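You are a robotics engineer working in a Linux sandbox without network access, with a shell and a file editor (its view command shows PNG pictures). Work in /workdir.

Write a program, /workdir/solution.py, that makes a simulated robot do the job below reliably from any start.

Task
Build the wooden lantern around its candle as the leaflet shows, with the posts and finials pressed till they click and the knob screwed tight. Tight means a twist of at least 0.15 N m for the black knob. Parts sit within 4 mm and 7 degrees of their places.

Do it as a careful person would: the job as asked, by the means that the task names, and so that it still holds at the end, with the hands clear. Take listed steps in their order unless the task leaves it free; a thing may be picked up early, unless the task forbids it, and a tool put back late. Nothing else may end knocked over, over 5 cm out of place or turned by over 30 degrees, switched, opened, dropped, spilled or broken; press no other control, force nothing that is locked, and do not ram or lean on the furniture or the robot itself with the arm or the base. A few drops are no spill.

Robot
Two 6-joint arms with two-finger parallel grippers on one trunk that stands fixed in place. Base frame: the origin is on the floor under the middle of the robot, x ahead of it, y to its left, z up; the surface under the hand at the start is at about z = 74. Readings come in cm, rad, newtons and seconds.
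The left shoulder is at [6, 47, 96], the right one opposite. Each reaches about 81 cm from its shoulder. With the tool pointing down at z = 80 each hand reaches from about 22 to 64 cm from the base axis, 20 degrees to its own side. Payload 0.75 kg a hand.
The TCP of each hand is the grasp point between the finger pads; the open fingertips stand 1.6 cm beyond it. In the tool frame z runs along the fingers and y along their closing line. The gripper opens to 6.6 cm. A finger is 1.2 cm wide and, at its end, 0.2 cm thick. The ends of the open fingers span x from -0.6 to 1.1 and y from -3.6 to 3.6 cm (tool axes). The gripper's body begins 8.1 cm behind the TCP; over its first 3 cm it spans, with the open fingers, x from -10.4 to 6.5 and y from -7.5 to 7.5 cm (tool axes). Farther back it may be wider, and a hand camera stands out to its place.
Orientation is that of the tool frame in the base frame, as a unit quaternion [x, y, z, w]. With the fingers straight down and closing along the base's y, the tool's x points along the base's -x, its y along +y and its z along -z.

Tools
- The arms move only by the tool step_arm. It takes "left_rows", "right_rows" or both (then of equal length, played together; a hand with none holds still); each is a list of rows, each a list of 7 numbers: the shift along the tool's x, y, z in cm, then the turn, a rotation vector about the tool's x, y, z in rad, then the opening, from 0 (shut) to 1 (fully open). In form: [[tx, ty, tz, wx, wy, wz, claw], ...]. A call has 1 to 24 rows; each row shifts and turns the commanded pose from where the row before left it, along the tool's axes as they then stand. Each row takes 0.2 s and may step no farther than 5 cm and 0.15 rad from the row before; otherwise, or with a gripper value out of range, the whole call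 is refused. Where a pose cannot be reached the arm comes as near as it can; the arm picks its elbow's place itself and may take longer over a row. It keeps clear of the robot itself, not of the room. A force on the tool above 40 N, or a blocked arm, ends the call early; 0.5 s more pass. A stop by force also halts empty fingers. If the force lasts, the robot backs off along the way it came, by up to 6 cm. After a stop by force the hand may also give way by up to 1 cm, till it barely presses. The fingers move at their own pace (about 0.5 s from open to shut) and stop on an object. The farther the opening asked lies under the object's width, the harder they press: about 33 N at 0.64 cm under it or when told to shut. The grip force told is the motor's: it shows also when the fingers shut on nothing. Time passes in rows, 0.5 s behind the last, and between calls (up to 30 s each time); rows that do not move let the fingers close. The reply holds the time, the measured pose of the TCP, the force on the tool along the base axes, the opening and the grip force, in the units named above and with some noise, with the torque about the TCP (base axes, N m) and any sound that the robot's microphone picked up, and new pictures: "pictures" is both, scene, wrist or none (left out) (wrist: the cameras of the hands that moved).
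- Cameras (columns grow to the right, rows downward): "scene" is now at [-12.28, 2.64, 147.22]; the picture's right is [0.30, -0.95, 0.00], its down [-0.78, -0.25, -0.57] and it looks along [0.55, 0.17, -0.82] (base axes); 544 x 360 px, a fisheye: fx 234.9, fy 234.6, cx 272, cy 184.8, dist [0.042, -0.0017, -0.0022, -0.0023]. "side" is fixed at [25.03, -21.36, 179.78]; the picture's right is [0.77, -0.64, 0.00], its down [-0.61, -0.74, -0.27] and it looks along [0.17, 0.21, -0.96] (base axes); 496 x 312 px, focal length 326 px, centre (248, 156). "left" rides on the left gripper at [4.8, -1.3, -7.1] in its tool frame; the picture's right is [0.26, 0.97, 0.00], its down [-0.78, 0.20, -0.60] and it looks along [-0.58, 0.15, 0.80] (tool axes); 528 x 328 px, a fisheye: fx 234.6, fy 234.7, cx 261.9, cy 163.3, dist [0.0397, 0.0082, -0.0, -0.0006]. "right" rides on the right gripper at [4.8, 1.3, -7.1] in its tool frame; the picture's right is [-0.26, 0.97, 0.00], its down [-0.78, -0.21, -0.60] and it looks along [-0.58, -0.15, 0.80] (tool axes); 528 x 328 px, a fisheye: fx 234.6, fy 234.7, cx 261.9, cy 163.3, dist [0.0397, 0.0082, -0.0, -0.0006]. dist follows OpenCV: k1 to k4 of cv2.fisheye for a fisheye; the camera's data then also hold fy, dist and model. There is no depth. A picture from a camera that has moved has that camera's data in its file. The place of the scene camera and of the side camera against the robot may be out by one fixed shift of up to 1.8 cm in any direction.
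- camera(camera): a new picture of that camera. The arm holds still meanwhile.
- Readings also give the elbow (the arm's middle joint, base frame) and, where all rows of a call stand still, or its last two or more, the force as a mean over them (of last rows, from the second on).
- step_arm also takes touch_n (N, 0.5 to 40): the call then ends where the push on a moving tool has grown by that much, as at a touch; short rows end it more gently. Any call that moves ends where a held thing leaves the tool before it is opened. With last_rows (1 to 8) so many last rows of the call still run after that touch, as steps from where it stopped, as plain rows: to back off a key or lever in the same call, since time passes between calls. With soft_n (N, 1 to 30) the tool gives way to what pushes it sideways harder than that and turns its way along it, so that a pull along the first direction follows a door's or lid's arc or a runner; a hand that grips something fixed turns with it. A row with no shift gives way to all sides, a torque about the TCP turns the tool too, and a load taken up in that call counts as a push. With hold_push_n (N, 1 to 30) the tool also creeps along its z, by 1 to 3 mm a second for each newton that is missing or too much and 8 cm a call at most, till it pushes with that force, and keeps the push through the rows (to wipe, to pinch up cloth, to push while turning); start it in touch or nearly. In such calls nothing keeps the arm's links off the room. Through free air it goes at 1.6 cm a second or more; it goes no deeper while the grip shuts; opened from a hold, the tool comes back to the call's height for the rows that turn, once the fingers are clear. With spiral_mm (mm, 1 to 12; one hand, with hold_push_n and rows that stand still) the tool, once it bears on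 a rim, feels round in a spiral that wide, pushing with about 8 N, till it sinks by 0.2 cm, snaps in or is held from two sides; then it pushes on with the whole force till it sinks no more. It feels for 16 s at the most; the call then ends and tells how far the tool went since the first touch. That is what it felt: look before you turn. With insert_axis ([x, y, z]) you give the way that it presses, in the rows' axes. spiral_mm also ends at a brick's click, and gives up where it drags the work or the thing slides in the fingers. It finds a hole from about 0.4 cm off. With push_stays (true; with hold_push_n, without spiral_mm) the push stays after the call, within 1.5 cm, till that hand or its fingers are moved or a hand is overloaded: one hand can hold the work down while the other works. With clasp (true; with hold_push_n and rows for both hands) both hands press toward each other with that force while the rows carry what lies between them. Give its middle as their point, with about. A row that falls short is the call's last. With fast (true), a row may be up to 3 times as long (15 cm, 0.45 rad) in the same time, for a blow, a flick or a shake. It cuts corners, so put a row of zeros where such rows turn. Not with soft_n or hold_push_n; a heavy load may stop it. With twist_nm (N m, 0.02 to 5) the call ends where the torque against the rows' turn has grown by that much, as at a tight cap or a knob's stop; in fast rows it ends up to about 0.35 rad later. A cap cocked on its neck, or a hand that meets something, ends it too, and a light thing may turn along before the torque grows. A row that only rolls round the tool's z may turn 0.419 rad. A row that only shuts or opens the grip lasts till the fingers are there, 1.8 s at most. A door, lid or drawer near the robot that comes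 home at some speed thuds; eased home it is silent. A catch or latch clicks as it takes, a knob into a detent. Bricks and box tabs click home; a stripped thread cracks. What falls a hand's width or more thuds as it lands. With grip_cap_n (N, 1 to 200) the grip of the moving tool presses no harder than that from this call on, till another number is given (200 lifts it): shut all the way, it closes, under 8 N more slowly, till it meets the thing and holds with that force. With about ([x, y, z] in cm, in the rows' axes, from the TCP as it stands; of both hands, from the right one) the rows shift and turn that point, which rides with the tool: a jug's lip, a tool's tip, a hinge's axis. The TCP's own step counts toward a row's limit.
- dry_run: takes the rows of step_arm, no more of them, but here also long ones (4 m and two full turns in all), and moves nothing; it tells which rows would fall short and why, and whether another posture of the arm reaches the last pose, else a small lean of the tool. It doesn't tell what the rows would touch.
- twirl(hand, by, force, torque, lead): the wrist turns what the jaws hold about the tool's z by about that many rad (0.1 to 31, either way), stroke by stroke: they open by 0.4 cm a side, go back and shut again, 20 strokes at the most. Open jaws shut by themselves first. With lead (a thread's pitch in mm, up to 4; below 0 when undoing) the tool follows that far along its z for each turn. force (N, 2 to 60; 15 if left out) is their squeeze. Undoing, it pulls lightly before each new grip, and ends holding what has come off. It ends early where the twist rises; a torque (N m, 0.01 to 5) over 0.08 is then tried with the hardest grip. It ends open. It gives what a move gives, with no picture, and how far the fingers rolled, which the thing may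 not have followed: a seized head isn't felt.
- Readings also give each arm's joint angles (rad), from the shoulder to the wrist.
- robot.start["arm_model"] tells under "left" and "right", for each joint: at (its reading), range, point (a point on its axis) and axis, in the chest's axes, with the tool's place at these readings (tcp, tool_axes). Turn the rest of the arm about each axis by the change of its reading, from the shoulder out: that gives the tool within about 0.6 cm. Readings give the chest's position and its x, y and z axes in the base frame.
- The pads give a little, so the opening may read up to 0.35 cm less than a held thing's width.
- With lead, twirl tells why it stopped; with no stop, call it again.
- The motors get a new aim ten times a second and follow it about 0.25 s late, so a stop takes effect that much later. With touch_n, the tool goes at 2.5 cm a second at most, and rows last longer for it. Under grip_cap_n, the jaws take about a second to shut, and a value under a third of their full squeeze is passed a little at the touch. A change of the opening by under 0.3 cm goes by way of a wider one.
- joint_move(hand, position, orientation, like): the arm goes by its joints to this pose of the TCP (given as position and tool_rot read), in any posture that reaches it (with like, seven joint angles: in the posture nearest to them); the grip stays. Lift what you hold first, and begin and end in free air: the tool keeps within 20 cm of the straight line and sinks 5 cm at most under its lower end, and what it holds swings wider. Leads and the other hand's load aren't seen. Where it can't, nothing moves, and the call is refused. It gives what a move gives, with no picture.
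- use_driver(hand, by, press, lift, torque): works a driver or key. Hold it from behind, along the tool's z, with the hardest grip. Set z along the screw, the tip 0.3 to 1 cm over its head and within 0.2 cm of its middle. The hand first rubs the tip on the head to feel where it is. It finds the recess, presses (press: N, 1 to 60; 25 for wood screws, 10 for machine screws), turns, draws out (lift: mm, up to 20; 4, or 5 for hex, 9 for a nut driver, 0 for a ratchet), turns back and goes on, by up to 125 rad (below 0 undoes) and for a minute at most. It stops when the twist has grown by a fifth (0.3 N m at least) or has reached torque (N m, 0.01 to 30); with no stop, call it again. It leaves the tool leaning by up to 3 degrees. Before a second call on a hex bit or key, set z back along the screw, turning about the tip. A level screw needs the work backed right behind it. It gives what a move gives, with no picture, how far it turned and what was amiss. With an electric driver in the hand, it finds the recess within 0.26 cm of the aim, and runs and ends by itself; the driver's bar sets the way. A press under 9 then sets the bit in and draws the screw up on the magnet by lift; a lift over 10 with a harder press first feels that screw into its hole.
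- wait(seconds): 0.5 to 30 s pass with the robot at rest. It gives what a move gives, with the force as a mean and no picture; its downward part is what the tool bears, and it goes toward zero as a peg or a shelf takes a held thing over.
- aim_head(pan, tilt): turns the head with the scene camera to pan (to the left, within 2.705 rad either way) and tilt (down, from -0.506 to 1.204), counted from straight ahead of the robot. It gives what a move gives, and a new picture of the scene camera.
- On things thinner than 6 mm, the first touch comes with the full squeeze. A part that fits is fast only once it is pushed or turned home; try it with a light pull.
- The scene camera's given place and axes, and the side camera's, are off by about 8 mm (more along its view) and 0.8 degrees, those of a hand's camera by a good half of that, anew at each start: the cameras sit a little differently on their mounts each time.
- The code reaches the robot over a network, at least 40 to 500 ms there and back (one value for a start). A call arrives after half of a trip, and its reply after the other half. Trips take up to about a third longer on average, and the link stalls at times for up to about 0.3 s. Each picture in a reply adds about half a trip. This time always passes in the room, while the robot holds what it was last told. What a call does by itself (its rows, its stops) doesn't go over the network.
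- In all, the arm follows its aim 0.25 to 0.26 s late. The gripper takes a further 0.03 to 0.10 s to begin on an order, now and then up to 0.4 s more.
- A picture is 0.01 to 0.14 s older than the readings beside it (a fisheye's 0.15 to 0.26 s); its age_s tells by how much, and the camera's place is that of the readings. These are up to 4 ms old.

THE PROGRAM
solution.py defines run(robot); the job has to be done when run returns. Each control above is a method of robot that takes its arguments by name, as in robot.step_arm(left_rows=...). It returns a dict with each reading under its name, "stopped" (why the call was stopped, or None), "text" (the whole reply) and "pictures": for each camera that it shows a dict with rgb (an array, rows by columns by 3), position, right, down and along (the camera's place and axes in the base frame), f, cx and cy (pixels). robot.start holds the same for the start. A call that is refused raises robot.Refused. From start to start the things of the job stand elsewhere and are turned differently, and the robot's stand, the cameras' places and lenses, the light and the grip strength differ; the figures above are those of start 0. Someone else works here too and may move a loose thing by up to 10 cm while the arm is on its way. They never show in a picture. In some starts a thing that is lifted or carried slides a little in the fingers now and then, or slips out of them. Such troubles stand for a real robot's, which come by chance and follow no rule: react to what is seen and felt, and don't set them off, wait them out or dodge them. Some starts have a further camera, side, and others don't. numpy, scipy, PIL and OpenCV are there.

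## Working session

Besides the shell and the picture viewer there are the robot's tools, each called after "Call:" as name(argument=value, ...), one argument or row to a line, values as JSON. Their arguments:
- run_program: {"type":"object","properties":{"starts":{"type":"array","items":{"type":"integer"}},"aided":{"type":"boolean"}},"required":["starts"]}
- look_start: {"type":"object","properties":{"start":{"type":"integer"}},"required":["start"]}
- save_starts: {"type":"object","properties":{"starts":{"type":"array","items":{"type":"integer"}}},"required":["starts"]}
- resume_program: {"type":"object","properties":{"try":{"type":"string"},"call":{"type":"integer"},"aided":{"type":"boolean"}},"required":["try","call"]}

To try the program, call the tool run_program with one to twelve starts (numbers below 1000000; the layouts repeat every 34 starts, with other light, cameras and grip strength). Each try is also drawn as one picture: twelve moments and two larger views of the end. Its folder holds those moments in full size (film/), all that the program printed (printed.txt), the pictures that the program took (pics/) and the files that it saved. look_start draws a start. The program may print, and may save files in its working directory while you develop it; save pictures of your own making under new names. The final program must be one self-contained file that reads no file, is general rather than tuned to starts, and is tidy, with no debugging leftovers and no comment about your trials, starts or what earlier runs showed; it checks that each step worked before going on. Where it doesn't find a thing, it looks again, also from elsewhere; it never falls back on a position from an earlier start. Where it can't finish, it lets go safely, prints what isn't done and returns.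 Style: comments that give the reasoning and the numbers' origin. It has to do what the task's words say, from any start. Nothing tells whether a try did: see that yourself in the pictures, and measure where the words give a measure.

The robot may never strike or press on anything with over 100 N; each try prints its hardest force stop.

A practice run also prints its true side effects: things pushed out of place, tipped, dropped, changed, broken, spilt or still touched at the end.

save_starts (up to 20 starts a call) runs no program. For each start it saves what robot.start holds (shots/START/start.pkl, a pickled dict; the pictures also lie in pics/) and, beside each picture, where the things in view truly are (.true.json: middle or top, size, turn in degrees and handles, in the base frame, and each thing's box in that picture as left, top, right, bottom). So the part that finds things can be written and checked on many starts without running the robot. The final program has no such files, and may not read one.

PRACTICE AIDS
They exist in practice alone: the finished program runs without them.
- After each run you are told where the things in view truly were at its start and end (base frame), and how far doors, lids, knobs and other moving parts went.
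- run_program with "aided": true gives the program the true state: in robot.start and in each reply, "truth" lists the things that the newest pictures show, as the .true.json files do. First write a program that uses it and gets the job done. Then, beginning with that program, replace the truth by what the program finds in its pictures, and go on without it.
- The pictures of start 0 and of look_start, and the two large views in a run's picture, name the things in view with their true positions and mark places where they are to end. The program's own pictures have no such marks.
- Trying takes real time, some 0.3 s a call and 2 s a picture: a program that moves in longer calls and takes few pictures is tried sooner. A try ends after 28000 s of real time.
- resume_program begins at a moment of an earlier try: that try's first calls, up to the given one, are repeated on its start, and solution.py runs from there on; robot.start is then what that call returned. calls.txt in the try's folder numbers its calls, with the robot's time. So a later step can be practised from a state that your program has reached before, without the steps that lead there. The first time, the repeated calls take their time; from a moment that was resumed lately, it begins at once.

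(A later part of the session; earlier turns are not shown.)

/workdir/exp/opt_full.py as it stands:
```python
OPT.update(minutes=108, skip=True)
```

```bash
cd /workdir && cp exp/opt_full.py opt.py && sed -n 228,252p src/i_*.py && cat src/h_*.py
```

```text
                    raise Trouble('the knob is not between the fingers')
            if stroke or gently:
                hand.sink(0.45 if gently else 0.27, 0.3)
            if gently:
                tight = self.tighten(hand, last)
            else:
                hand.roll(last, free=False)
            self.release(plan, 0 if tight else max(seat.height(knob) - self.PITCH * angle / (2 * np.pi), 0))
            if tight:
                return
            hand.roll(first)
            self.centre(plan, hold, stroke)
        raise Trouble('the knob does not get tight')

    def centre(self, plan, hold, stroke):
        """Brings the open fingers round the knob on its screw, to about a millimetre."""
        hand, knob, seat = plan.hand, plan.part, plan.seat
        for tries in range(4):
            hand.hover(shifted(hold, seat.over(knob, seat.height(knob))[:3, 3]), stroke + tries)
            if tries == 0:
                self.check(hand, seat)
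            if norm((shifted(hold, knob.pose()[:3, 3]) - hand.pose())[:3, 3] * [1, 1, 0.4]) < 0.09 + 0.02 * tries:
                return

    def tighten(self, hand, last):


# ---------------------------------------------------------------- grips and seats

ORDER = ['dish', 'candle'] + ['post'] * 4 + ['panel'] * 4 + ['roof', *BLOCK_WIDTHS, 'bead', 'knob'] + ['finial'] * 4
ROOF_HEIGHT = BASE_TOP - TENON + POST_TOP

# For each kind: the height at which it is gripped, how far the fingertips reach beyond that, its
# width there, and how many turns about its axis leave it the same (24 stands for round).
# The base is lifted by its centre peg and the roof by its square one.
GRIPS = {'base': (2.45, 0.35, 0.66, 1), 'dish': (0.9, 0.65, 5.8, 24), 'candle': (5.9, 0.9, 4.4, 24),
         'post': (7.9, 1.2, 2.0, 4), 'panel': (12.1, 0.7, 0.5, 2), 'roof': (3.6, 1.1, 1.15, 4),
         'bead': (0.9, 0.6, 2.4, 24), 'knob': (1.45, 1.0, 2.9, 24), 'finial': (0.8, 0.55, 1.66, 24),
         **{name: (0.7, 0.5, wide, 4) for name, wide in BLOCK_WIDTHS.items()}}


def back_off(kind):
    """How far the fingers come and go along themselves, to be well clear of a part."""
    return max(SHAPES[kind].height - GRIPS[kind][0] + GRIPS[kind][1] + 0.7, 3.3)


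def headroom(kind):
    """How high a part is carried over a rim. Only a post is long enough to slide far down in the fingers and still be held."""
    return 2.4 if kind == 'post' else 1.2


def opening(kind, cramped=False):
    """The gap with which the fingers go round a part and let go of it."""
    return min(GRIPS[kind][2] + (0.55 if cramped else 1.4), Hand.OPEN)


@functools.cache
def bulk_round(kind, cramped=False):
    """The hand round a part, with all that its fingertips sweep over as they shut."""
    gap = opening(kind, cramped)
    swept = np.vstack([bulk(less) for less in np.linspace(GRIPS[kind][2], gap, 3)[:2]])
    return np.vstack([bulk(gap), swept[swept[:, 2] > 1]])


def turns(count):
    return np.array([pose(R=about_z(2 * np.pi * k / count)) for k in range(count)])


@functools.cache
def footprint(kind):
    """Points all over the ground that a part covers, high enough to meet a tray's rim but not its floor."""
    ground = np.unique(skin(SHAPES[kind], 1.4)[:, :2].round(1), axis=0)
    return np.c_[ground, np.full(len(ground), TRAY_FLOOR + 0.1), np.zeros(len(ground))]


class Grip:
    """One way to hold a kind of part: hold is the fingers' pose in its frame."""

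    def __init__(self, kind, tilt, heading=0.0, higher=0.0):
        height, beyond = GRIPS[kind][0] + higher, GRIPS[kind][1]
        R = tool_axes(heading, tilt)
        # Tilting must not bring the lower corner of a fingertip, which is 0.96 wide, any lower.
        place = (height + max(beyond * (np.cos(tilt) - 1) + 0.48 * abs(np.sin(tilt)), 0)) * UP
        # Fingers tilted this far would meet a post: they let a panel slide down the last of its way.
        # Holding it nearer to its side then gains reach, which is all that such a tilt is for.
        self.short = 3.0 if kind == 'panel' and abs(tilt) > 0.75 else 0.0
        place[0] = -2.0 * np.sign(tilt) * bool(self.short)
        middle = TIP * [kind != 'knob', 0, 1] - beyond * UP   # the knob is turned about the tool's own axis
        self.tilt, self.hold = tilt, pose(place - R @ middle, R)
        # Tilted back, the camera is right over the part and sees nothing of a tall one's lower end.
        self.cost = 1.5 * tilt ** 2 + max(-tilt, 0) * height / 8 + self.short / 2 + 8 * higher


@functools.cache
def grips_for(kind):
    """The grips in which the hand clears the part and the table under it."""
    room = Room([(SHAPES[kind], pose(TABLE * UP))])
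    headings = np.arange(24) * np.pi / 12 if kind == 'base' else [0.0]   # the base's peg is round
    # Tilted back, the camera would come down on a post's top.
    grips = [Grip(kind, tilt, heading) for tilt in np.arange(-1 if kind == 'post' else -13, 14) / 10 for heading in headings]
    if kind == 'bead':   # in a tray's corner it can only be pinched above the rim
        grips += [Grip(kind, tilt, higher=0.8) for tilt in np.arange(-3, 4) / 5]
    return [grip for grip in grips if room.gap(shifted(grip.hold, TABLE * UP), bulk(opening(kind)), upward=4) > 0.2]


class Seat:
    """Where a part belongs: a pose on an owner (None: on the table), and the heights at which it can catch on the way in."""

    def __init__(self, kind, owner, T, gates=(0.0,), clicks=False):
        self.kind, self.owner, self.T, self.gates, self.clicks = kind, owner, T, gates, clicks
        self.screwed = kind == 'knob' and owner is not None

    def pose(self):
        return self.T if self.owner is None else self.owner.pose() @ self.T

    def over(self, part, height):
        """The pose at this height over the seat that is nearest to the part's."""
        yaw = yaw_of(inverse(self.pose()) @ part.pose())
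        count = GRIPS[self.kind][3]
        return self.pose() @ upright(height * UP, yaw - (count <= 4) * wrap(yaw, 2 * np.pi / count))

    def height(self, part):
        return carry(inverse(self.pose()), part.pose()[:3, 3])[2]

    def miss(self, part):
        """How the part's lower end is off sideways and in its turn."""
        return step_to(part.pose(), self.over(part, 0)) * [1, 1, 0, 0, 0, 1]

    def aside(self, part, aim=0):
        """How far the part's lower end is off its aim; a wide one's ends also count its turn."""
        return norm((self.miss(part) - aim) * [1, 1, 0, 0, 0, {'panel': 4.3, 'roof': 7.0}.get(self.kind, 0.8)])

    def has(self, part):
        """Whether the part is in the seat, or on its way in. A knob that only rests on its screw may have caught."""
        top = self.gates[0] + (0.15 if self.screwed else -0.2)
        return self.owner is not None and self.aside(part) < 0.3 and -0.5 < self.height(part) < top


def seats_for(kind, base, roof=None):
    """The leaflet's places for one kind of part. The roof may be yet to come."""
    roof = roof or Seat('roof', base, pose(ROOF_HEIGHT * UP))
    if kind == 'post':
        return [Seat(kind, base, pose((x, y, BASE_TOP - TENON)), [TENON], clicks=True) for x, y in CORNERS]
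    if kind == 'panel':
        return [Seat(kind, base, pose(R=about_z(yaw)) @ pose((0, 5.0, BASE_TOP)), [POST_TOP - TENON]) for yaw in QUARTERS]
    if kind == 'finial':
        return [Seat(kind, roof, pose((x, y, ROOF_TOP)), [0.7], clicks=True) for x, y in ROOF_PINS]
    owner, height, tops = {
        'dish': (base, BASE_TOP, [BASE_TOP + 0.7]), 'candle': (base, BASE_TOP + 0.75, [BASE_TOP + 1.5]),
        'roof': (base, ROOF_HEIGHT, [BASE_TOP - TENON + 15.0]),
        'bead': (roof, ROOF_TOP + 3 * BLOCK_HEIGHT, [SCREW_TOP]), 'knob': (roof, ROOF_TOP + 3 * BLOCK_HEIGHT + 1.8, [SCREW_TOP]),
        **{name: (roof, ROOF_TOP + k * BLOCK_HEIGHT, [SCREW_TOP, 4.8]) for k, name in enumerate(BLOCK_WIDTHS)}}[kind]
    return [Seat(kind, owner, pose(height * UP), [top - height for top in tops])]


# ---------------------------------------------------------------- planning

class Plan:
    """One hand takes a part, which is turned by spin and may be leant first, and puts it in a seat."""

    def __init__(self, hand, part, grip, lean, spin, seat, goal, openings):
        self.hand, self.part, self.grip, self.lean, self.seat, self.openings = hand, part, grip, lean, seat, openings
        self.hold, self.goal = spin @ grip.hold, goal @ inverse(spin)

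    def grasp(self):
        return self.part.pose() @ self.lean @ self.hold


class Stop:
    """A place on a part's way, and what each hand and grip costs there.

    At first only reach is counted. Room for the hand is slow to check, and is left till a grip is wanted.
    """

    def __init__(self, seat, hands, room, leans=(0.0,)):
        self.seat, self.room, grips = seat, room, grips_for(seat.kind)
        self.variants = [(pose(R=turn([lean, 0, 0])), spin) for lean in leans for spin in turns(GRIPS[seat.kind][3])]
        self.poses = np.array([seat.pose() @ lean @ spin for lean, spin in self.variants])
        fingers = self.poses @ np.array([grip.hold for grip in grips])[:, None]
        raised = pose((seat.gates[0] + headroom(seat.kind)) * UP) @ fingers
        if seat.gates[0] > 5:
            fingers[..., 2, 3] += [[grip.short] for grip in grips]
        back = fingers @ pose(-back_off(seat.kind) * UP)
        self.ends, self.chosen = (fingers, back), {}
        postures = np.concatenate([hand.posture(np.array([fingers, raised, back])) for hand in hands], 1)
        strains = strain(postures)
        self.options = strains[0] + strains[1:].mean(0) + np.repeat(15 * np.abs(leans), GRIPS[seat.kind][3])
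        if seat.screwed:   # strokes need a tool that is upright or nearly, and the first should be a long one
            self.options += np.tile([[40 * grip.tilt if 0 <= grip.tilt < 0.11 else np.inf] for grip in grips], (len(hands), 1))
            self.options += ramp(postures[0, ..., 5], -2.4, 2.6)
        self.costs = self.options.min(1)

    def within(self, room):
        """The same stop among other things."""
        stop = copy.copy(self)
        stop.room, stop.chosen, stop.costs = room, {}, self.options.min(1)
        return stop

    def settle(self, grip):
        """Adds the want of room to this grip's cost, and chooses the part's turn. Tells whether that was new."""
        if grip in self.chosen:
            return False
        kind, best = self.seat.kind, (np.inf, None)
        fingers, back = (poses[grip % len(poses)] for poses in self.ends)
        for k in np.argsort(self.options[grip]):
            if self.options[grip, k] >= best[0]:
                break
            way = np.linspace(fingers[k], back[k], int(back_off(kind) / 3) + 1)
            for cramped in (False, True):
                gap = min(self.room.gap(T, bulk_round(kind, cramped), upward=4) for T in way)
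                cost = self.options[grip, k] + 3 * ramp(-gap, -1.5, -0.1) ** 2 + 2 * cramped + 20 * max(0.1 - gap, 0)
                if gap > -0.1 and cost < best[0]:
                    best = cost, (k, cramped)
                if not -0.6 < gap < 0.1:
                    break
        self.costs[grip], self.chosen[grip] = best
        return True


class Planner:
    """Chooses hands, grips and places for the things of a bench. Costs are in the units of strain."""
    PAUSE = 3.0   # what setting a part down on the way costs

    def __init__(self, bench):
        self.bench, self.hands = bench, list(bench.hands.values())

    def plan(self, part, seat, later=None, taken=None, via=None):
        """The first move of the easiest way to the seat; the part may be set down twice, to change hands or grips.

        Looking ahead, later is what will stand about when its turn comes, and till then the part
        must keep off what is taken. The plan is None if the part can stay where it is.
        """
        kind, room = part.kind, Room(self.bench.placed([part]))
        later = room if later is None else Room(later)
        # A panel can lean in its rack's slot, which brings the farthest one within reach.
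        leans = [0, -0.1, 0.1, -0.17, 0.17] if kind == 'panel' and part.parent else [0]
        now, prices = [Stop(Seat(kind, None, part.pose(), [1.3]), self.hands, room, leans)], [0.0]
        end = Stop(seat, self.hands, later)
        for wider in (False, True):
            for price, T in () if not wider or part.parent else self.spots(part, room) if via is None else via:
                now.append(Stop(Seat(kind, None, T), self.hands, room))
                prices.append(self.PAUSE + price)
            last = now if later is room else [stop.within(later) for stop in now]
            free = [taken is None or self.clear_of(kind, stop.seat.pose(), taken) for stop in now]
            # Looking ahead, a part that has no way on from anywhere is at least put out of the way.
            cost, legs = self.cheapest(now, last, end, np.array(prices), np.where(free, 0, np.inf), np.inf if later is room else 30)
            if cost < self.PAUSE + 1:
                break
        if not np.isfinite(cost):
            raise Trouble(f'no hand can bring the {kind} to its place')
        if not legs or legs[0][2] is end and later is not room:
            return None
        start, grip, stop = legs[0]
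        hand, number = divmod(grip, len(grips_for(kind)))
        (first, tight), (second, tighter) = start.chosen[grip], stop.chosen[grip]
        return Plan(self.hands[hand], part, grips_for(kind)[number], *start.variants[first], stop.seat, stop.poses[second],
                    (opening(kind, tight), opening(kind, tighter)))

    def cheapest(self, now, last, end, prices, stays, limit):
        """The cost and the legs of the cheapest way from the first stop to the end. A leg is a stop, a grip and a stop."""
        grips = np.tile([grip.cost for grip in grips_for(end.seat.kind)], len(self.hands))
        while True:
            here, there = (np.array([stop.costs for stop in stops]) for stops in (now, last))
            onward = there + grips + end.costs
            lying, ways, best = np.where(np.arange(len(now)), np.inf, 0), [[]] * len(now), (np.inf, [])
            for _ in range(3):
                totals = lying + stays + np.minimum(onward.min(1), limit)
                k = totals.argmin()
                if totals[k] < best[0]:
                    best = totals[k], ways[k] + [(last[k], onward[k].argmin(), end)] * bool(onward[k].min() < limit)
                held = lying[:, None] + here + grips
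                sources, put = held.argmin(0), held.min(0) + here + prices[:, None]
                ways = [ways[sources[grip]] + [(now[sources[grip]], grip, stop)] for stop, grip in zip(now, put.argmin(1))]
                lying = put.min(1)
            if not any([stop.settle(grip) for start, grip, goal in best[1] for stop in (start, goal)]):
                return best

    def spots(self, part, room):
        """Free poses for a part on the table or in a tray, each with a price for being cramped or far."""
        finder, ground, options = self.bench.finder, footprint(part.kind), []
        right, left = sorted(tray.pose()[1, 3] for tray in self.bench.world.of('tray'))
        for place in np.mgrid[22:64:1.5, right - 30:left + 20:1.5, TABLE:TABLE + 1].reshape(3, -1).T:
            place[2] = finder.floor_at(place)
            for yaw in (0, np.pi / 6, np.pi / 3)[:1 if GRIPS[part.kind][3] > 4 else 3]:
                T = upright(place, yaw)
                gap = room.gap(T, ground, upward=100) if finder.on_table(carry(T, ground[:, :3]), 2).all() else 0
                if gap > 1.0:
                    options.append((norm(place - part.pose()[:3, 3]) / 25 + max(4.5 - gap, 0) ** 2 / 4, yaw, T))
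        kept = {}
        for price, yaw, T in sorted(options, key=lambda option: -option[0]):   # the best of each 4.5 cm square
            kept[(yaw, *T[:2, 3] // 4.5)] = price, T
        return list(kept.values())

    @staticmethod
    def slide(start, site):
        """The base's poses as it slides to the site; it turns only once it is clear of where it stood."""
        step = step_to(site, start)
        return [nudged(start, step * np.repeat([share, ramp(share, 0.3, 1)], 3)) for share in np.linspace(0, 1, 14)]

    def effort(self, sites):
        """What it costs to build at each of the sites, by reach alone."""
        total = np.zeros(len(sites))
        # A part that its own side's hand cannot put in has to change hands. A panel cannot, as it does not stand.
        for kind, own, change in (('post', 0, 15), ('panel', 0, 100), ('roof', 1, 12), ('large block', 1, 5), ('knob', 0, 4), ('finial', 1, 3)):
            grips = [grip for grip in grips_for(kind) if (0 <= grip.tilt < 0.11 if kind == 'knob' else round(10 * grip.tilt) % 2 == 0 <= grip.tilt)]
            spins = turns(min(GRIPS[kind][3], 8))
            holds = np.array([spin @ grip.hold for grip in grips for spin in spins])
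            costs = np.repeat([grip.cost + 40 * grip.tilt * (kind == 'knob') for grip in grips], len(spins))
            for seat in seats_for(kind, Seat('base', None, pose())):
                poses = sites[:, None] @ (shifted(seat.pose(), max(seat.gates[0] + 1.7, 3.5) * UP) @ holds)
                by_hand = [(1.5 * strain(hand.posture(poses)) + costs).min(1) for hand in self.hands]
                total += np.minimum(by_hand[own], by_hand[1 - own] + change).clip(max=200) * (3 if 'block' in kind else 1)
        return total

    def site(self, base):
        """Where to build: the base starts too far out for an upright tool, which the knob needs."""
        finder, loose, start = self.bench.finder, self.bench.world.of(*LOOSE), base.pose()
        room, ground = Room(self.bench.placed([base] + loose)), footprint('base')
        least = min(0.8, room.gap(start, ground, upward=100) - 0.1)
        places = [place for place in np.mgrid[26:50:1.0, -20:20:1.0, TABLE:TABLE + 1].reshape(3, -1).T
                  if finder.on_table(place, 7.5) and not finder.on_table(place, 20)
                  and room.gap(pose(place), np.array([[0, 0, TRAY_FLOOR + 0.1, 0]]), upward=100) > 4.9]
        sites = [upright(place, yaw_of(start) + yaw) for place in places for yaw in np.arange(-5, 5) * np.pi / 20]
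        # No press on a post may tip the base over the table's edge.
        sites = np.array([T for T in sites if finder.on_table(carry(T, [(x, y, 0) for x, y in CORNERS]), 2.5).all()
                          and room.gap(T, ground[abs(ground[:, :2]).max(1) > 7], upward=100) > 0.8] + [start])
        costs, best = self.effort(sites) + self.PAUSE * (np.arange(len(sites)) < len(sites) - 1), (np.inf, None)
        for k in np.argsort(costs):
            if costs[k] >= best[0]:
                break
            way = self.slide(start, sites[k])
            swept = Room([(base.shape, T) for T in way[::2] + way[-1:]])
            cost = costs[k] + max(3 - room.gap(sites[k], ground, upward=100), 0) ** 2
            cost += sum(self.PAUSE + 5 * (part.kind == 'roof') for part in loose if not self.clear_of(part.kind, part.pose(), swept))
            if cost < best[0] and all(room.gap(T, ground, upward=100) > least for T in way):
                best = cost, sites[k]
        if best[1] is None:
            raise Trouble('there is no room to build')
        return best[1]

    @staticmethod
    def clear_of(kind, T, room):
        return room.gap(upright([*T[:2, 3], TABLE], yaw_of(T)), footprint(kind), upward=100) > 1.0
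```

```bash
cd /workdir && cat src/f_*.py src/g_*.py
```

```text
# ---------------------------------------------------------------- one arm

def camera_pose(data):
    U, _, V = np.linalg.svd(np.array([data['right'], data['down'], data['along']]).T)
    return pose(data['position'], U @ V)


class Hand:
    """Moves one arm, whose joints trail their commands by friction and sag.

    A joint only follows once its command leads it by a certain angle. That lead is added to each
    command, for the direction that the joint is to go in, and is learnt anew from each free move.
    """
    # The leads in rad, measured on these arms: the middle between both directions and half their
    # difference, each as a constant and as a share of the joint's load.
    SAG = np.array([[0, -4, -4, 0, -1, 1], [0, -9.5, -8, 0, 0, 0]]) / 1000
    PLAY = np.array([[2.1, 3.5, 2.5, 1.2, 2, 1.2], [0, 7.5, 5, 0, 0, 0]]) / 1000
    SCATTER = np.array([1.2, 2, 2.5, 3, 3.5, 3]) / 1000   # of a lead from move to move
    STIFFNESS = np.array([70, 265, 240, 70, 190, 20])   # N m a rad, measured by pressing
    TICK = 0.00153   # the step of the joint readings
    OPEN = 6.6

    def __init__(self, robot, world, side, hands, heard):
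        self.robot, self.side, self.hands, self.heard = robot, side, hands, heard
        start = robot.start
        self.wrist = Wrist(world, side, self.angles(start))
        mount = inverse(self.told(start)) @ camera_pose(start['pictures'][side])
        self.camera = Camera(world, mount, [0.35, 0.35, 0.5] + [0.006] * 3, self.wrist)   # the task's mounting error
        self.fingers = Thing(world, 'fingers', pose(), [0.08] * 3 + [0.002] * 3, self.wrist)
        self.claw, self.squeeze, self.held = 1.0, 200, None
        self.way, self.learnt = np.zeros(6), np.zeros((6, 2))   # for each joint: more sag, more play
        self.unsure = np.tile(np.diag([0.003, 0.002]) ** 2, (6, 1, 1))
        self.read(start)
        self.assume(self.q)
        self.window = Picture(start['pictures'][side], self.camera)
        self.hide(self.window)
        self.window.free = cv2.erode(self.window.free, np.ones((21, 21)))   # aims miss by some 10 px

    def told(self, reply):
        return pose(reply[f'{self.side}_position'], Rotation.from_quat(reply[f'{self.side}_tool_rot']).as_matrix())

    def angles(self, reply):
        """The joint angles. They read in steps of 1.5 mrad; the tool's pose is told more finely and fills these in."""
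        q = np.array(reply[f'{self.side}_joint angles'])[READINGS] * SIGNS[self.side]
        weights = 0.0005 / np.repeat([0.01, 0.0007], 3)
        slopes = np.vstack([jacobian(self.side, q) * weights[:, None], np.eye(6)])
        misses = np.pad(step_to(self.told(reply), linkage(self.side, q)[0]) * weights, (0, 6))
        return q + np.linalg.lstsq(slopes, misses, rcond=None)[0]

    @property
    def q(self):
        return self.wrist.q

    def read(self, reply):
        q = self.angles(reply)
        if abs(q - self.q).max() > 0.0006:   # less than that is the readings' own noise
            self.wrist.read(q)
        self.gap = reply[f'{self.side}_finger_gap']
        self.twist = -self.told(reply)[:3, 2] @ reply[f'{self.side}_torque']   # against a forward roll

    def call(self, tool, **arguments):
        try:
            reply = getattr(self.robot, tool)(**arguments)
        except self.robot.Refused as refusal:
            self.assume(self.q)
            raise Trouble(f'{tool} was refused: {refusal}') from None
        for hand in self.hands.values() if tool != 'camera' else ():
            hand.read(reply)
        self.heard += [sound for line in re.findall('heard: (.*)', reply['text']) for sound in line.split(', ')]
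        return reply

    def pose(self, q=None):
        """Where the fingers truly are, now or at the readings q."""
        return self.wrist.pose(q) @ self.fingers.local()

    def posture(self, T):
        """Roughly the readings at any number of poses; good enough to judge their strain."""
        errors = self.wrist.world.x[self.wrist.errors]
        return joints_for(self.side, pose(-errors[9:12]) @ T) - errors[:6]

    def joints(self, T, near=None):
        """The readings at which the fingers truly have the pose T, by Newton's method."""
        q = self.posture(T) if near is None else near
        for _ in range(6):
            miss = step_to(T, self.pose(q))
            if norm(miss * [1, 1, 1, 20, 20, 20]) < 0.005:
                break
            q = q + np.clip(np.linalg.solve(jacobian(self.side, q), miss), -0.3, 0.3)
        if norm(miss[:3]) > 0.1 or q[2] < CRANK + 0.2 or q[4] < 0.12 or (q < LOWEST).any() or (q > HIGHEST).any():
            raise Trouble(f'the {self.side} hand cannot reach there')
        return q

    def grips(self, part):
        """Whether the shut fingers have the part between them; the task says that the pads give by up to 0.35 cm."""
        return max(GRIPS[part.kind][2] - 0.4, 0.2) < self.gap < GRIPS[part.kind][2] + 0.3

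    def balls(self, gap=None):
        load = self.held and (self.held.shape, inverse(self.pose()) @ self.held.pose())
        return bulk(self.gap if gap is None else gap, load)

    def solids(self, q=None):
        """The hand and forearm as obstacles for the other hand."""
        _, points, axes = linkage(self.side, self.q if q is None else q)
        forearm = pose(points[2], np.c_[cross(axes[2], axes[3]), axes[2], axes[3]])
        return [(SHAPES['gripper'], self.pose(q)), (SHAPES['fingers'], self.pose(q)), (SHAPES['forearm'], forearm)]

    def lead(self, q, way):
        load = loads(self.side, q)
        return (self.SAG[0] + self.SAG[1] * load + self.learnt[:, 0]
                + way * (self.PLAY[0] + self.PLAY[1] * abs(load) + self.learnt[:, 1]))

    def learn(self, before, asked):
        """A small Kalman filter for each joint. One that has stuck shows only that it needs more than it got."""
        surprise = self.command - self.q - self.lead(self.q, self.way)
        stuck = abs(self.q - before) < 0.5 * self.TICK
        self.unsure += np.diag([0.0006, 0.0002]) ** 2 * (1 + 10 * min(norm(self.q - before), 1))
        for k in np.flatnonzero(asked & ~(stuck & (surprise * self.way < 0))):
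            lever = np.array([1, self.way[k]])
            gain = self.unsure[k] @ lever / (lever @ self.unsure[k] @ lever + self.SCATTER[k] ** 2)
            self.learnt[k] += gain * np.clip(surprise[k] + stuck[k] * self.way[k] * self.TICK, -0.01, 0.01)
            self.unsure[k] -= np.outer(gain, lever @ self.unsure[k])

    def rows(self, command):
        """The rows from the last command to this one, each within the tool's limits.

        The robot keeps steps to 0.01 cm and 0.01 degree; they are rounded here, or the remainders would add up.
        """
        count, rows = int(apart(self.aim, linkage(self.side, command)[0]) / 3.6) + 1, []
        for q in np.linspace(self.command, command, count + 1)[1:]:
            step = step_to(inverse(self.aim) @ linkage(self.side, q)[0], pose())
            shift, spin = step[:3].round(2), np.radians(np.degrees(step[3:]).round(2))
            self.aim = self.aim @ pose(shift, turn(spin))
            rows.append([*shift.tolist(), *spin.tolist(), self.claw])
        self.command = command
        return rows

    def play(self, rows, **options):
        for k in range(0, len(rows), 24):
            reply = self.call('step_arm', **{f'{self.side}_rows': rows[k:k + 24]}, pictures='none', **options)
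            if reply['stopped'] or 'out of reach' in reply['text']:
                self.assume(self.q)
                raise Trouble(f'the {self.side} arm was stopped: {reply["stopped"] or "out of reach"}')

    def follow(self, path, free=True, start=None, rest=1):
        """Takes the joints through the readings of the path, and rests for some rows. Only a free move teaches their leads."""
        rows, before, moved = [], self.q, np.zeros(6, bool)
        at = self.q if start is None else start
        for q in path:
            going = abs(q - at) > 0.5 * self.TICK
            self.way, at, moved = np.where(going, np.sign(q - at), self.way), np.where(going, q, at), moved | going
            rows += self.rows(np.where(moved, q + self.lead(q, self.way), self.command))
        self.meant = path[-1]
        self.play(rows + [row for _ in range(rest) for row in self.rows(self.command)])
        if free:
            self.learn(before, moved)

    def line(self, T, step, q=None, slow=True, needed=1.0):
        """Readings along the straight line to T, from here or from the readings q, slowing down towards its end.

        Beyond the share of it that is needed, the line ends where the arm's reach does.
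        """
        start, path, done = self.pose(q), [self.q if q is None else q], 0.0
        length = apart(start, T) + 1e-6
        while done < length:
            done = min(done + min(step, 0.12 + 0.5 * (length - done) if slow else step), length)
            try:
                path.append(self.joints(nudged(start, step_to(T, start) * done / length), path[-1]))
            except Trouble:
                if done <= needed * length:
                    raise
                break
        return path[1:]

    def move(self, T, step=1.0, within=0.3, tries=3):
        """Goes straight to T through free air, and makes good what is missing."""
        for _ in range(tries):
            self.follow(self.line(T, step))
            if apart(self.pose(), T) < within:
                return

    def open(self, gap, squeeze=200):
        """Sets the fingers' gap, and the most that they may squeeze with in N; 200 is no limit."""
        claw = float(np.clip(gap / self.OPEN, 0, 1))
        if (claw, squeeze) != (self.claw, self.squeeze):
            self.claw, self.squeeze = claw, squeeze
            self.play(self.rows(self.command) + self.rows(self.command), grip_cap_n=squeeze)

    def roll(self, angle, free=True):
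        """Takes the last joint alone to this reading."""
        self.follow(np.linspace(self.meant, [*self.meant[:5], angle], 3)[1:], free, self.meant)

    def hover(self, T, tries):
        """Comes down to T from just above it, with every joint wound up in the way that it takes downwards.

        That repeats to half a millimetre. The leads become the mean of what these tries have needed.
        Tells whether the way was free: in free air the hand ends at most half a centimetre high.
        """
        q = self.joints(T, self.q)
        down = -np.linalg.inv(jacobian(self.side, q))[:, 2]
        self.way = self.way if tries else np.where(down < 0, -1.0, 1.0)
        above = q - 0.5 * down - 0.005 * self.way
        back, forth = (above + self.lead(q, sign * self.way) for sign in (-1, 1))
        commands = [(self.command + back) / 2, back, back, (back + forth) / 2, *np.linspace(forth, forth + q - above, 5)]
        self.meant = q
        self.play([row for command in commands + commands[-1:] for row in self.rows(command)])
        free = (self.pose() - T)[2, 3] < 0.55
        self.learnt[:, 0] += free * (q - self.q) / (min(tries, 2) + 1.2)
        return free

    def sink(self, depth, step, rest=1):
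        """Goes on straight down from where the last move was meant to end; returns how far it is held up."""
        path = self.line(shifted(self.pose(self.meant), -depth * UP), step, self.meant, slow=False)
        self.follow(path, False, self.meant, rest)
        return self.pose()[2, 3] - self.pose(self.meant)[2, 3]

    def wiggle(self, radius):
        """Circles twice round where the last move was meant to end; returns how far the hand is still held up."""
        T = self.pose(self.meant)
        ring = [self.joints(shifted(T, radius * about_z(angle)[0]), self.meant) for angle in np.arange(6) * np.pi / 3]
        self.follow(2 * ring + [self.meant], False, self.meant)
        return (self.pose() - T)[2, 3]

    def press(self, force):
        """Presses down that much harder for a moment, by loading each joint with its share of the force."""
        before, more = self.command, -force * jacobian(self.side, self.q)[2] / 100 / self.STIFFNESS
        self.play([row for share in (0.3, 0.7, 1, 1, 1, 1, 1, 0.7, 0.3, 0, 0, 0) for row in self.rows(before + share * more)])

    def assume(self, command):
        self.command, self.meant, self.aim = command, self.q, linkage(self.side, command)[0]

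    def reckon(self):
        """Gives the arm a command that is known here: rows only tell it steps from its last one."""
        self.assume(self.q + self.lead(self.q, np.zeros(6)))
        self.call('joint_move', hand=self.side, position=self.aim[:3, 3].tolist(),
                  orientation=Rotation.from_matrix(self.aim[:3, :3]).as_quat().tolist(),
                  like=np.insert(self.command * SIGNS[self.side], 2, 0).tolist())

    def sees(self, poses, points):
        """Which of the points the camera would show beside the open fingers, from each of the hand's poses."""
        cameras = poses @ self.camera.local()
        spots = self.window.pixels(carry(self.window.T, (points - cameras[:, None, :3, 3]) @ cameras[:, :3, :3]))
        return self.window.has(self.window.free, spots)

    def hide(self, picture):
        """Leaves this hand and its forearm out of the picture."""
        own = picture.camera is self.camera
        for side in (-1, 1):
            corners = [carry(self.pose(), section) for section in finger_corners(self.gap, side)]
            for near, far in zip(corners, corners[1:]):
                picture.blot(picture.free, np.vstack([near, far]), 3 if own else 1)
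        for shape, T in [] if own else self.solids()[::2]:
            for block in shape.blocks:
                corners = carry(T, box_corners(*block))
                if (carry(inverse(picture.T), corners)[:, 2] > 1).all():
                    picture.blot(picture.free, corners, 2)


# ---------------------------------------------------------------- looking about

class Bench:
    """Both hands, and what their cameras have shown of the table."""
    # The right hand's first views, mirrored for the left: the TCP from the middle between the
    # trays, tilt and roll. The first shows both trays and the base; then the roll changes by
    # degrees, so that each view's error is small by what the ones before have taught.
    SURVEY = [(0, -16, 27, 0.6, -2.9), (8, -40, 27, 0.6, -2.9), (-8, -52, 27, 0.5, -2.9), (-14, -10, 28, 0.5, -2.9),
              (-6, -24, 24, 0.15, -1.7), (-14, -10, 24, 0.2, -0.7), (-18, -26, 24, 0, 0.9), (-20, -46, 26, -0.2, 0)]
    CLEAR_VIEWS = unit(np.array([[-0.22, 0, 1], [-0.42, 0, 1]]))   # in the tool frame: over and between the fingertips
    SLIDES = np.diag([0.8, 0.8, 0, 0, 0, 0.1])[[0, 1, 5]]   # about as far as a hand's camera follows edges

    def __init__(self, robot):
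        self.world, self.hands, self.head, self.heard = World(), {}, None, []
        self.finder, self.surveyed = Finder(self.world), 0
        self.stand = self.world.add('stand', pose(), np.zeros(6))
        for side in HANDS:
            self.hands[side] = Hand(robot, self.world, side, self.hands, self.heard)

    @property
    def base(self):
        return self.world.of('base')[0]

    def clicked(self):
        """A post or finial snaps as it goes home, and pops if it is drawn out again."""
        return [sound for sound in self.heard if sound in ('snap', 'pop')][-1:] == ['snap']

    def other(self, hand):
        return self.hands['left' if hand.side == 'right' else 'right']

    def visible(self):
        """The things whose shapes are known well enough to steer by."""
        return [thing for thing in self.world.things if thing.kind not in ('leaflet', 'wall', 'stand')]

    def placed(self, without=()):
        """Shapes and poses of all that is not in a hand."""
        return [(thing.shape, thing.pose()) for thing in self.world.things
                if thing not in without and not any(thing is hand.held for hand in self.hands.values())]

    def travel(self, hand, q):
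        room, balls = Room(self.placed() + self.other(hand).solids()), hand.balls()
        if room.gap(hand.pose(q), balls) < min(room.gap(hand.pose(), balls), 0) - 0.4:
            raise Trouble(f'the {hand.side} hand has no room there')
        if abs(q - hand.q).max() > hand.TICK:
            hand.follow(Router(hand, room, balls).way(hand.q, q))
        self.open_wide(hand)

    def open_wide(self, hand):
        """Clears the view of an empty hand's camera, if the fingers have room."""
        if not hand.held and hand.claw < 1:
            room = Room(self.placed())
            if room.gap(hand.pose(), bulk(hand.OPEN)) >= min(room.gap(hand.pose(), hand.balls()), 0.3):
                hand.open(hand.OPEN)

    def aimed(self, hand, place, tilt, roll):
        """The readings for a pose that is given for the right hand, or its mirror image for the left."""
        sign = 1 if hand.side == 'right' else -1
        place = np.array(place) * [1, sign, 1]
        way = place - SHOULDER[hand.side]
        return hand.posture(pose(place, tool_axes(np.arctan2(way[1], way[0]), tilt, sign * roll)))

    def park(self, hand):
        self.travel(hand, self.aimed(hand, (30, -50, 108), 0, 0))

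    def look(self, hand, tries=2):
        """Takes a picture with a hand's camera and learns from it."""
        picture = Picture(hand.call('camera', camera=hand.side)['pictures'][hand.side], hand.camera)
        if hand.gap > 3 and not hand.held:
            hand.fingers.shape = finger_shape(hand.gap)
            self.world.study(picture, [hand.fingers], 1)
        for either in self.hands.values():
            either.hide(picture)
        world = self.world
        things = self.visible()
        before = world.x.copy(), world.P.copy()
        picture.sights = world.study(picture, things, tries)
        for thing, slips, least in self.slips():
            share, worth = picture.shows(thing)
            if share < least and worth > 12:
                better, unknowns = world.trace(picture, thing, slips)
                if better > max(share + 0.08, 0.5):
                    world.x, world.P = before
                    world.x[thing.unknowns] = unknowns
                    world.P[thing.unknowns, thing.unknowns] += 0.1 * slips.T @ slips
                    before = world.x.copy(), world.P.copy()
                    picture.sights = world.study(picture, things, tries)
        return picture

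    def slips(self):
        """What can move unfelt: a part in the fingers, and the base on the table.

        Each comes with its three likeliest steps, and the share of its edges below which these are tried.
        """
        for part in filter(None, (hand.held for hand in self.hands.values())):
            across, along, lever = np.array([0.0, 1, 0]), part.local()[:3, 2], part.local()[:3, 3] - TIP / 2
            aside = cross(across, along)
            swing, rock = (np.append(cross(axis, lever), axis) for axis in (0.1 * across, 0.03 * aside))
            # Pictures hardly show how far a post has slid along itself; that is left to the touch.
            yield part, np.array([swing, np.pad(0.4 * aside, (0, 3)), rock if part.kind == 'post' else np.pad(0.5 * along, (0, 3))]), 0.6
        for base in self.world.of('base'):
            if base.parent is None:
                yield from ((base, size * self.SLIDES, least) for size, least in ((1, 0.6), (2.5, 0.3)))

    def look_with_head(self):
        data = self.hands['left'].call('aim_head', pan=0, tilt=0.9)['pictures']['scene']
        self.head = self.head or Camera(self.world, camera_pose(data), [0.8] * 3 + [0.012] * 3)   # the task's error
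        picture = Picture(data, self.head)
        for hand in self.hands.values():
            hand.hide(picture)
        return picture

    def find_trays(self):
        """Finds the large things from the head, and with them what stands in the trays' racks."""
        world, picture = self.world, self.look_with_head()
        trays, bases = (self.finder.guesses(kind, [picture], count, []) for kind, count in (('tray', 2), ('base', 1)))
        if len(trays) < 2 or not bases:
            raise Trouble('the trays and the base are not to be seen')
        rough, exact = spread(1.5, 0.02, 0.002, 0.08), spread(0.2, 0.01, 0.001, 0.005)
        left, right = (world.add('tray', T, rough) for _, T in sorted(trays, key=lambda guess: -guess[1][1, 3]))
        world.add('base', bases[0][1], rough)
        rack = world.add('rack', pose(), exact, left)
        world.add('sticks', pose(), exact, right)
        for x in RACK_PLACES:
            world.add('post', pose((x, POST_ROW, TRAY_FLOOR)), spread(0.1, 0.01, 0.006, 0.02), rack)
            world.add('panel', upright((x, PANEL_ROW, TRAY_FLOOR), np.pi / 2), spread(0.15, 0.01, 0.015, 0.015), rack)
        world.study(picture, world.of('tray', 'base'))
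        self.finder.find_leaflet(picture)
        world.add('wall', shifted(pose(right.pose()[:3, 3]), (0, -42, 0)), np.zeros(6))   # the nearest that the wall stands
        return picture

    def find_again(self, thing):
        """Follows the base or a tray, with all that it carries, to where it has been pushed."""
        for hand in self.hands.values():
            self.park(hand)
        picture, old, doubt = self.look_with_head(), thing.pose(), spread(0.5, 0.02, 0.002, 0.05)
        starts = [old] + [shifted(old, 8 * about_z(angle)[0]) for angle in np.arange(6) * np.pi / 3]   # it goes by up to 10 cm
        best = 0.4, old
        for start in starts:
            thing.put(start, doubt)
            share, unknowns = self.world.trace(picture, thing, 5 * self.SLIDES)
            if share > best[0]:
                best = share, nudged(start, np.array(unknowns))
            if share > 0.7:
                break
        thing.put(best[1], doubt)
        if best[1] is old:
            raise Trouble(f'the {thing.kind} is not to be found')
        self.world.study(picture, self.visible())

    def sweep(self):
        """Pictures of the whole table from both hands."""
        middle = np.mean([tray.pose()[:3, 3] for tray in self.world.of('tray')], 0)
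        pictures = []
        for hand in self.hands.values():
            self.park(self.other(hand))
            for *offset, tilt, roll in self.SURVEY:
                q = self.aimed(hand, middle * [0.5, 0.5 if hand.side == 'right' else -0.5, 1] + [26, 0, 0] + offset, tilt, roll)
                if np.isfinite(strain(q)):
                    self.travel(hand, q)
                    pictures.append(self.look(hand, tries=8))
        return pictures

    def survey(self):
        world, finder = self.world, self.finder
        world.things = [self.stand]
        for hand in self.hands.values():
            hand.reckon()
        for hand in self.hands.values():
            self.park(hand)
        from_head = self.find_trays()
        pictures = self.sweep()
        world.study(from_head, world.of('tray', 'base', 'rack', 'post', 'panel'))
        for picture in pictures:
            world.anchor(picture, self.visible())
        pictures.append(from_head)
        finder.find_front_edge(pictures)
        missing = list(LOOSE)
        for thing in finder.find(LOOSE, pictures):
            missing.remove(thing.kind)
        # What is still missing after a few more views is hidden, and is sought again when it is needed.
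        self.search(missing, None, pictures, 5)
        self.surveyed = finder.coverage(pictures)[1]

    def search(self, kinds, near, pictures, views, wanted=LOOSE):
        """Looks for things till the wanted ones among them are found.

        It looks from several sides round a place where they were last, then where the table was seen least.
        """
        kinds, targets = list(kinds), []
        for view in range(views):
            if not set(kinds) & set(wanted):
                break
            target = near if near is not None and view < 3 else self.least_seen(pictures, targets, near)
            targets.append(target)
            hands = sorted(self.hands.values(), key=lambda hand: norm(target - SHOULDER[hand.side]))
            hand = hands[target is near and view == 2]
            with contextlib.suppress(Trouble):
                eyes = [picture.T[:3, 3] for picture in pictures if picture.q is not None]
                self.travel(hand, self.viewpoint(hand, box_corners(target, np.array([7, 7, 0])), 1.25,
                                                 self.other(hand).solids(), self.placed(), unlike=eyes))
                pictures.append(self.look(hand, tries=8))
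                for thing in self.finder.find(kinds, pictures):
                    kinds.remove(thing.kind)

    def least_seen(self, pictures, tried, near):
        grid, weight = self.finder.coverage(pictures)
        need = np.exp(-(weight + self.surveyed * (near is None)) / 0.25) * self.finder.on_table(grid, 1)
        need *= (np.minimum(*(norm(grid - shoulder) for shoulder in SHOULDER.values())) < 80) & (abs(grid[..., 1] + 4) < 58)
        for thing in self.world.of('base', 'roof', 'leaflet'):   # nothing shows under or behind these
            beyond = abs(carry(inverse(upright(thing.pose()[:3, 3], yaw_of(thing.pose()))), grid)[..., :2])
            need *= (beyond > [15 if thing.kind == 'leaflet' else 7, thing.shape.half[1]]).any(-1)
        need = cv2.blur(need, (9, 9)) / (1 + (0 if near is None else norm(grid - near) / 25))
        for target in tried:
            need *= 0.3 + 0.7 * ramp(norm(grid - target), 6, 16)
        return grid[np.unravel_index(need.argmax(), need.shape)]

    def viewpoint(self, hand, points, slope, keep_off=(), in_the_way=(), along=None, unlike=()):
        """A posture in which the camera looks down on the points at about this slope.

        The hand stays clear of the shapes to keep off. It looks rather along a level line, if one
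        is given, and not from where the eyes were that it is to be unlike.
        """
        target, mount = points.mean(0), hand.camera.local()[:3, 3]
        way, poses = target - SHOULDER[hand.side], [hand.pose()]
        for swing, tilt, roll in itertools.product(np.arange(-0.9, 1, 0.3), np.arange(0, 1.5, 0.2), (0, -0.8, 0.8, -1.6, 1.6, -2.7, 2.7)):
            R = tool_axes(np.arctan2(way[1], way[0]) + swing, tilt, roll)
            poses += [pose(target - R @ (distance * aim + mount), R) for distance in (19, 22, 26, 30, 35) for aim in self.CLEAR_VIEWS]
        poses = np.array(poses)
        postures, eyes = hand.posture(poses), poses[:, :3, 3] + poses[:, :3, :3] @ mount
        postures[0] = hand.q
        rays, travel = unit(eyes - target), norm((postures - hand.q) * [1, 1, 1, 0.5, 0.5, 0.3])
        shown = hand.sees(poses, points)
        costs = (0.5 * strain(postures) + norm(eyes - target) / 8 + 4 * (np.arcsin(rays[:, 2]) - slope) ** 2
                 + 0.2 * travel + 0.3 * (travel > 0) + 6 * (1 - shown.mean(1)))
        if along is not None:
            costs += 1.5 * (1 - (unit(rays[:, :2]) @ unit(along[:2])) ** 2)
        for eye in unlike:
            costs += 6 * ramp(rays @ unit(eye - target), 0.8, 1)
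        router = Router(hand, Room(self.placed() + list(keep_off)), bulk(hand.OPEN))
        screens = [(shape, inverse(T)) for shape, T in [*in_the_way, (self.stand.shape, pose())]]
        best, tested = (np.inf, None), 0
        for k in np.argsort(costs):
            if costs[k] >= best[0] or tested > 60:
                break
            gap = router.gap(postures[k])
            if gap > 2.0:
                hidden = np.any([shape.hides(carry(back, points), carry(back, eyes[k])) for shape, back in screens], 0)
                best, tested = min(best, (costs[k] + 0.5 * max(4 - gap, 0) + 5 * (hidden & shown[k]).mean(), k)), tested + 1
        if best[1] is None:
            raise Trouble(f'the {hand.side} hand finds no place to look from')
        return postures[best[1]]
```

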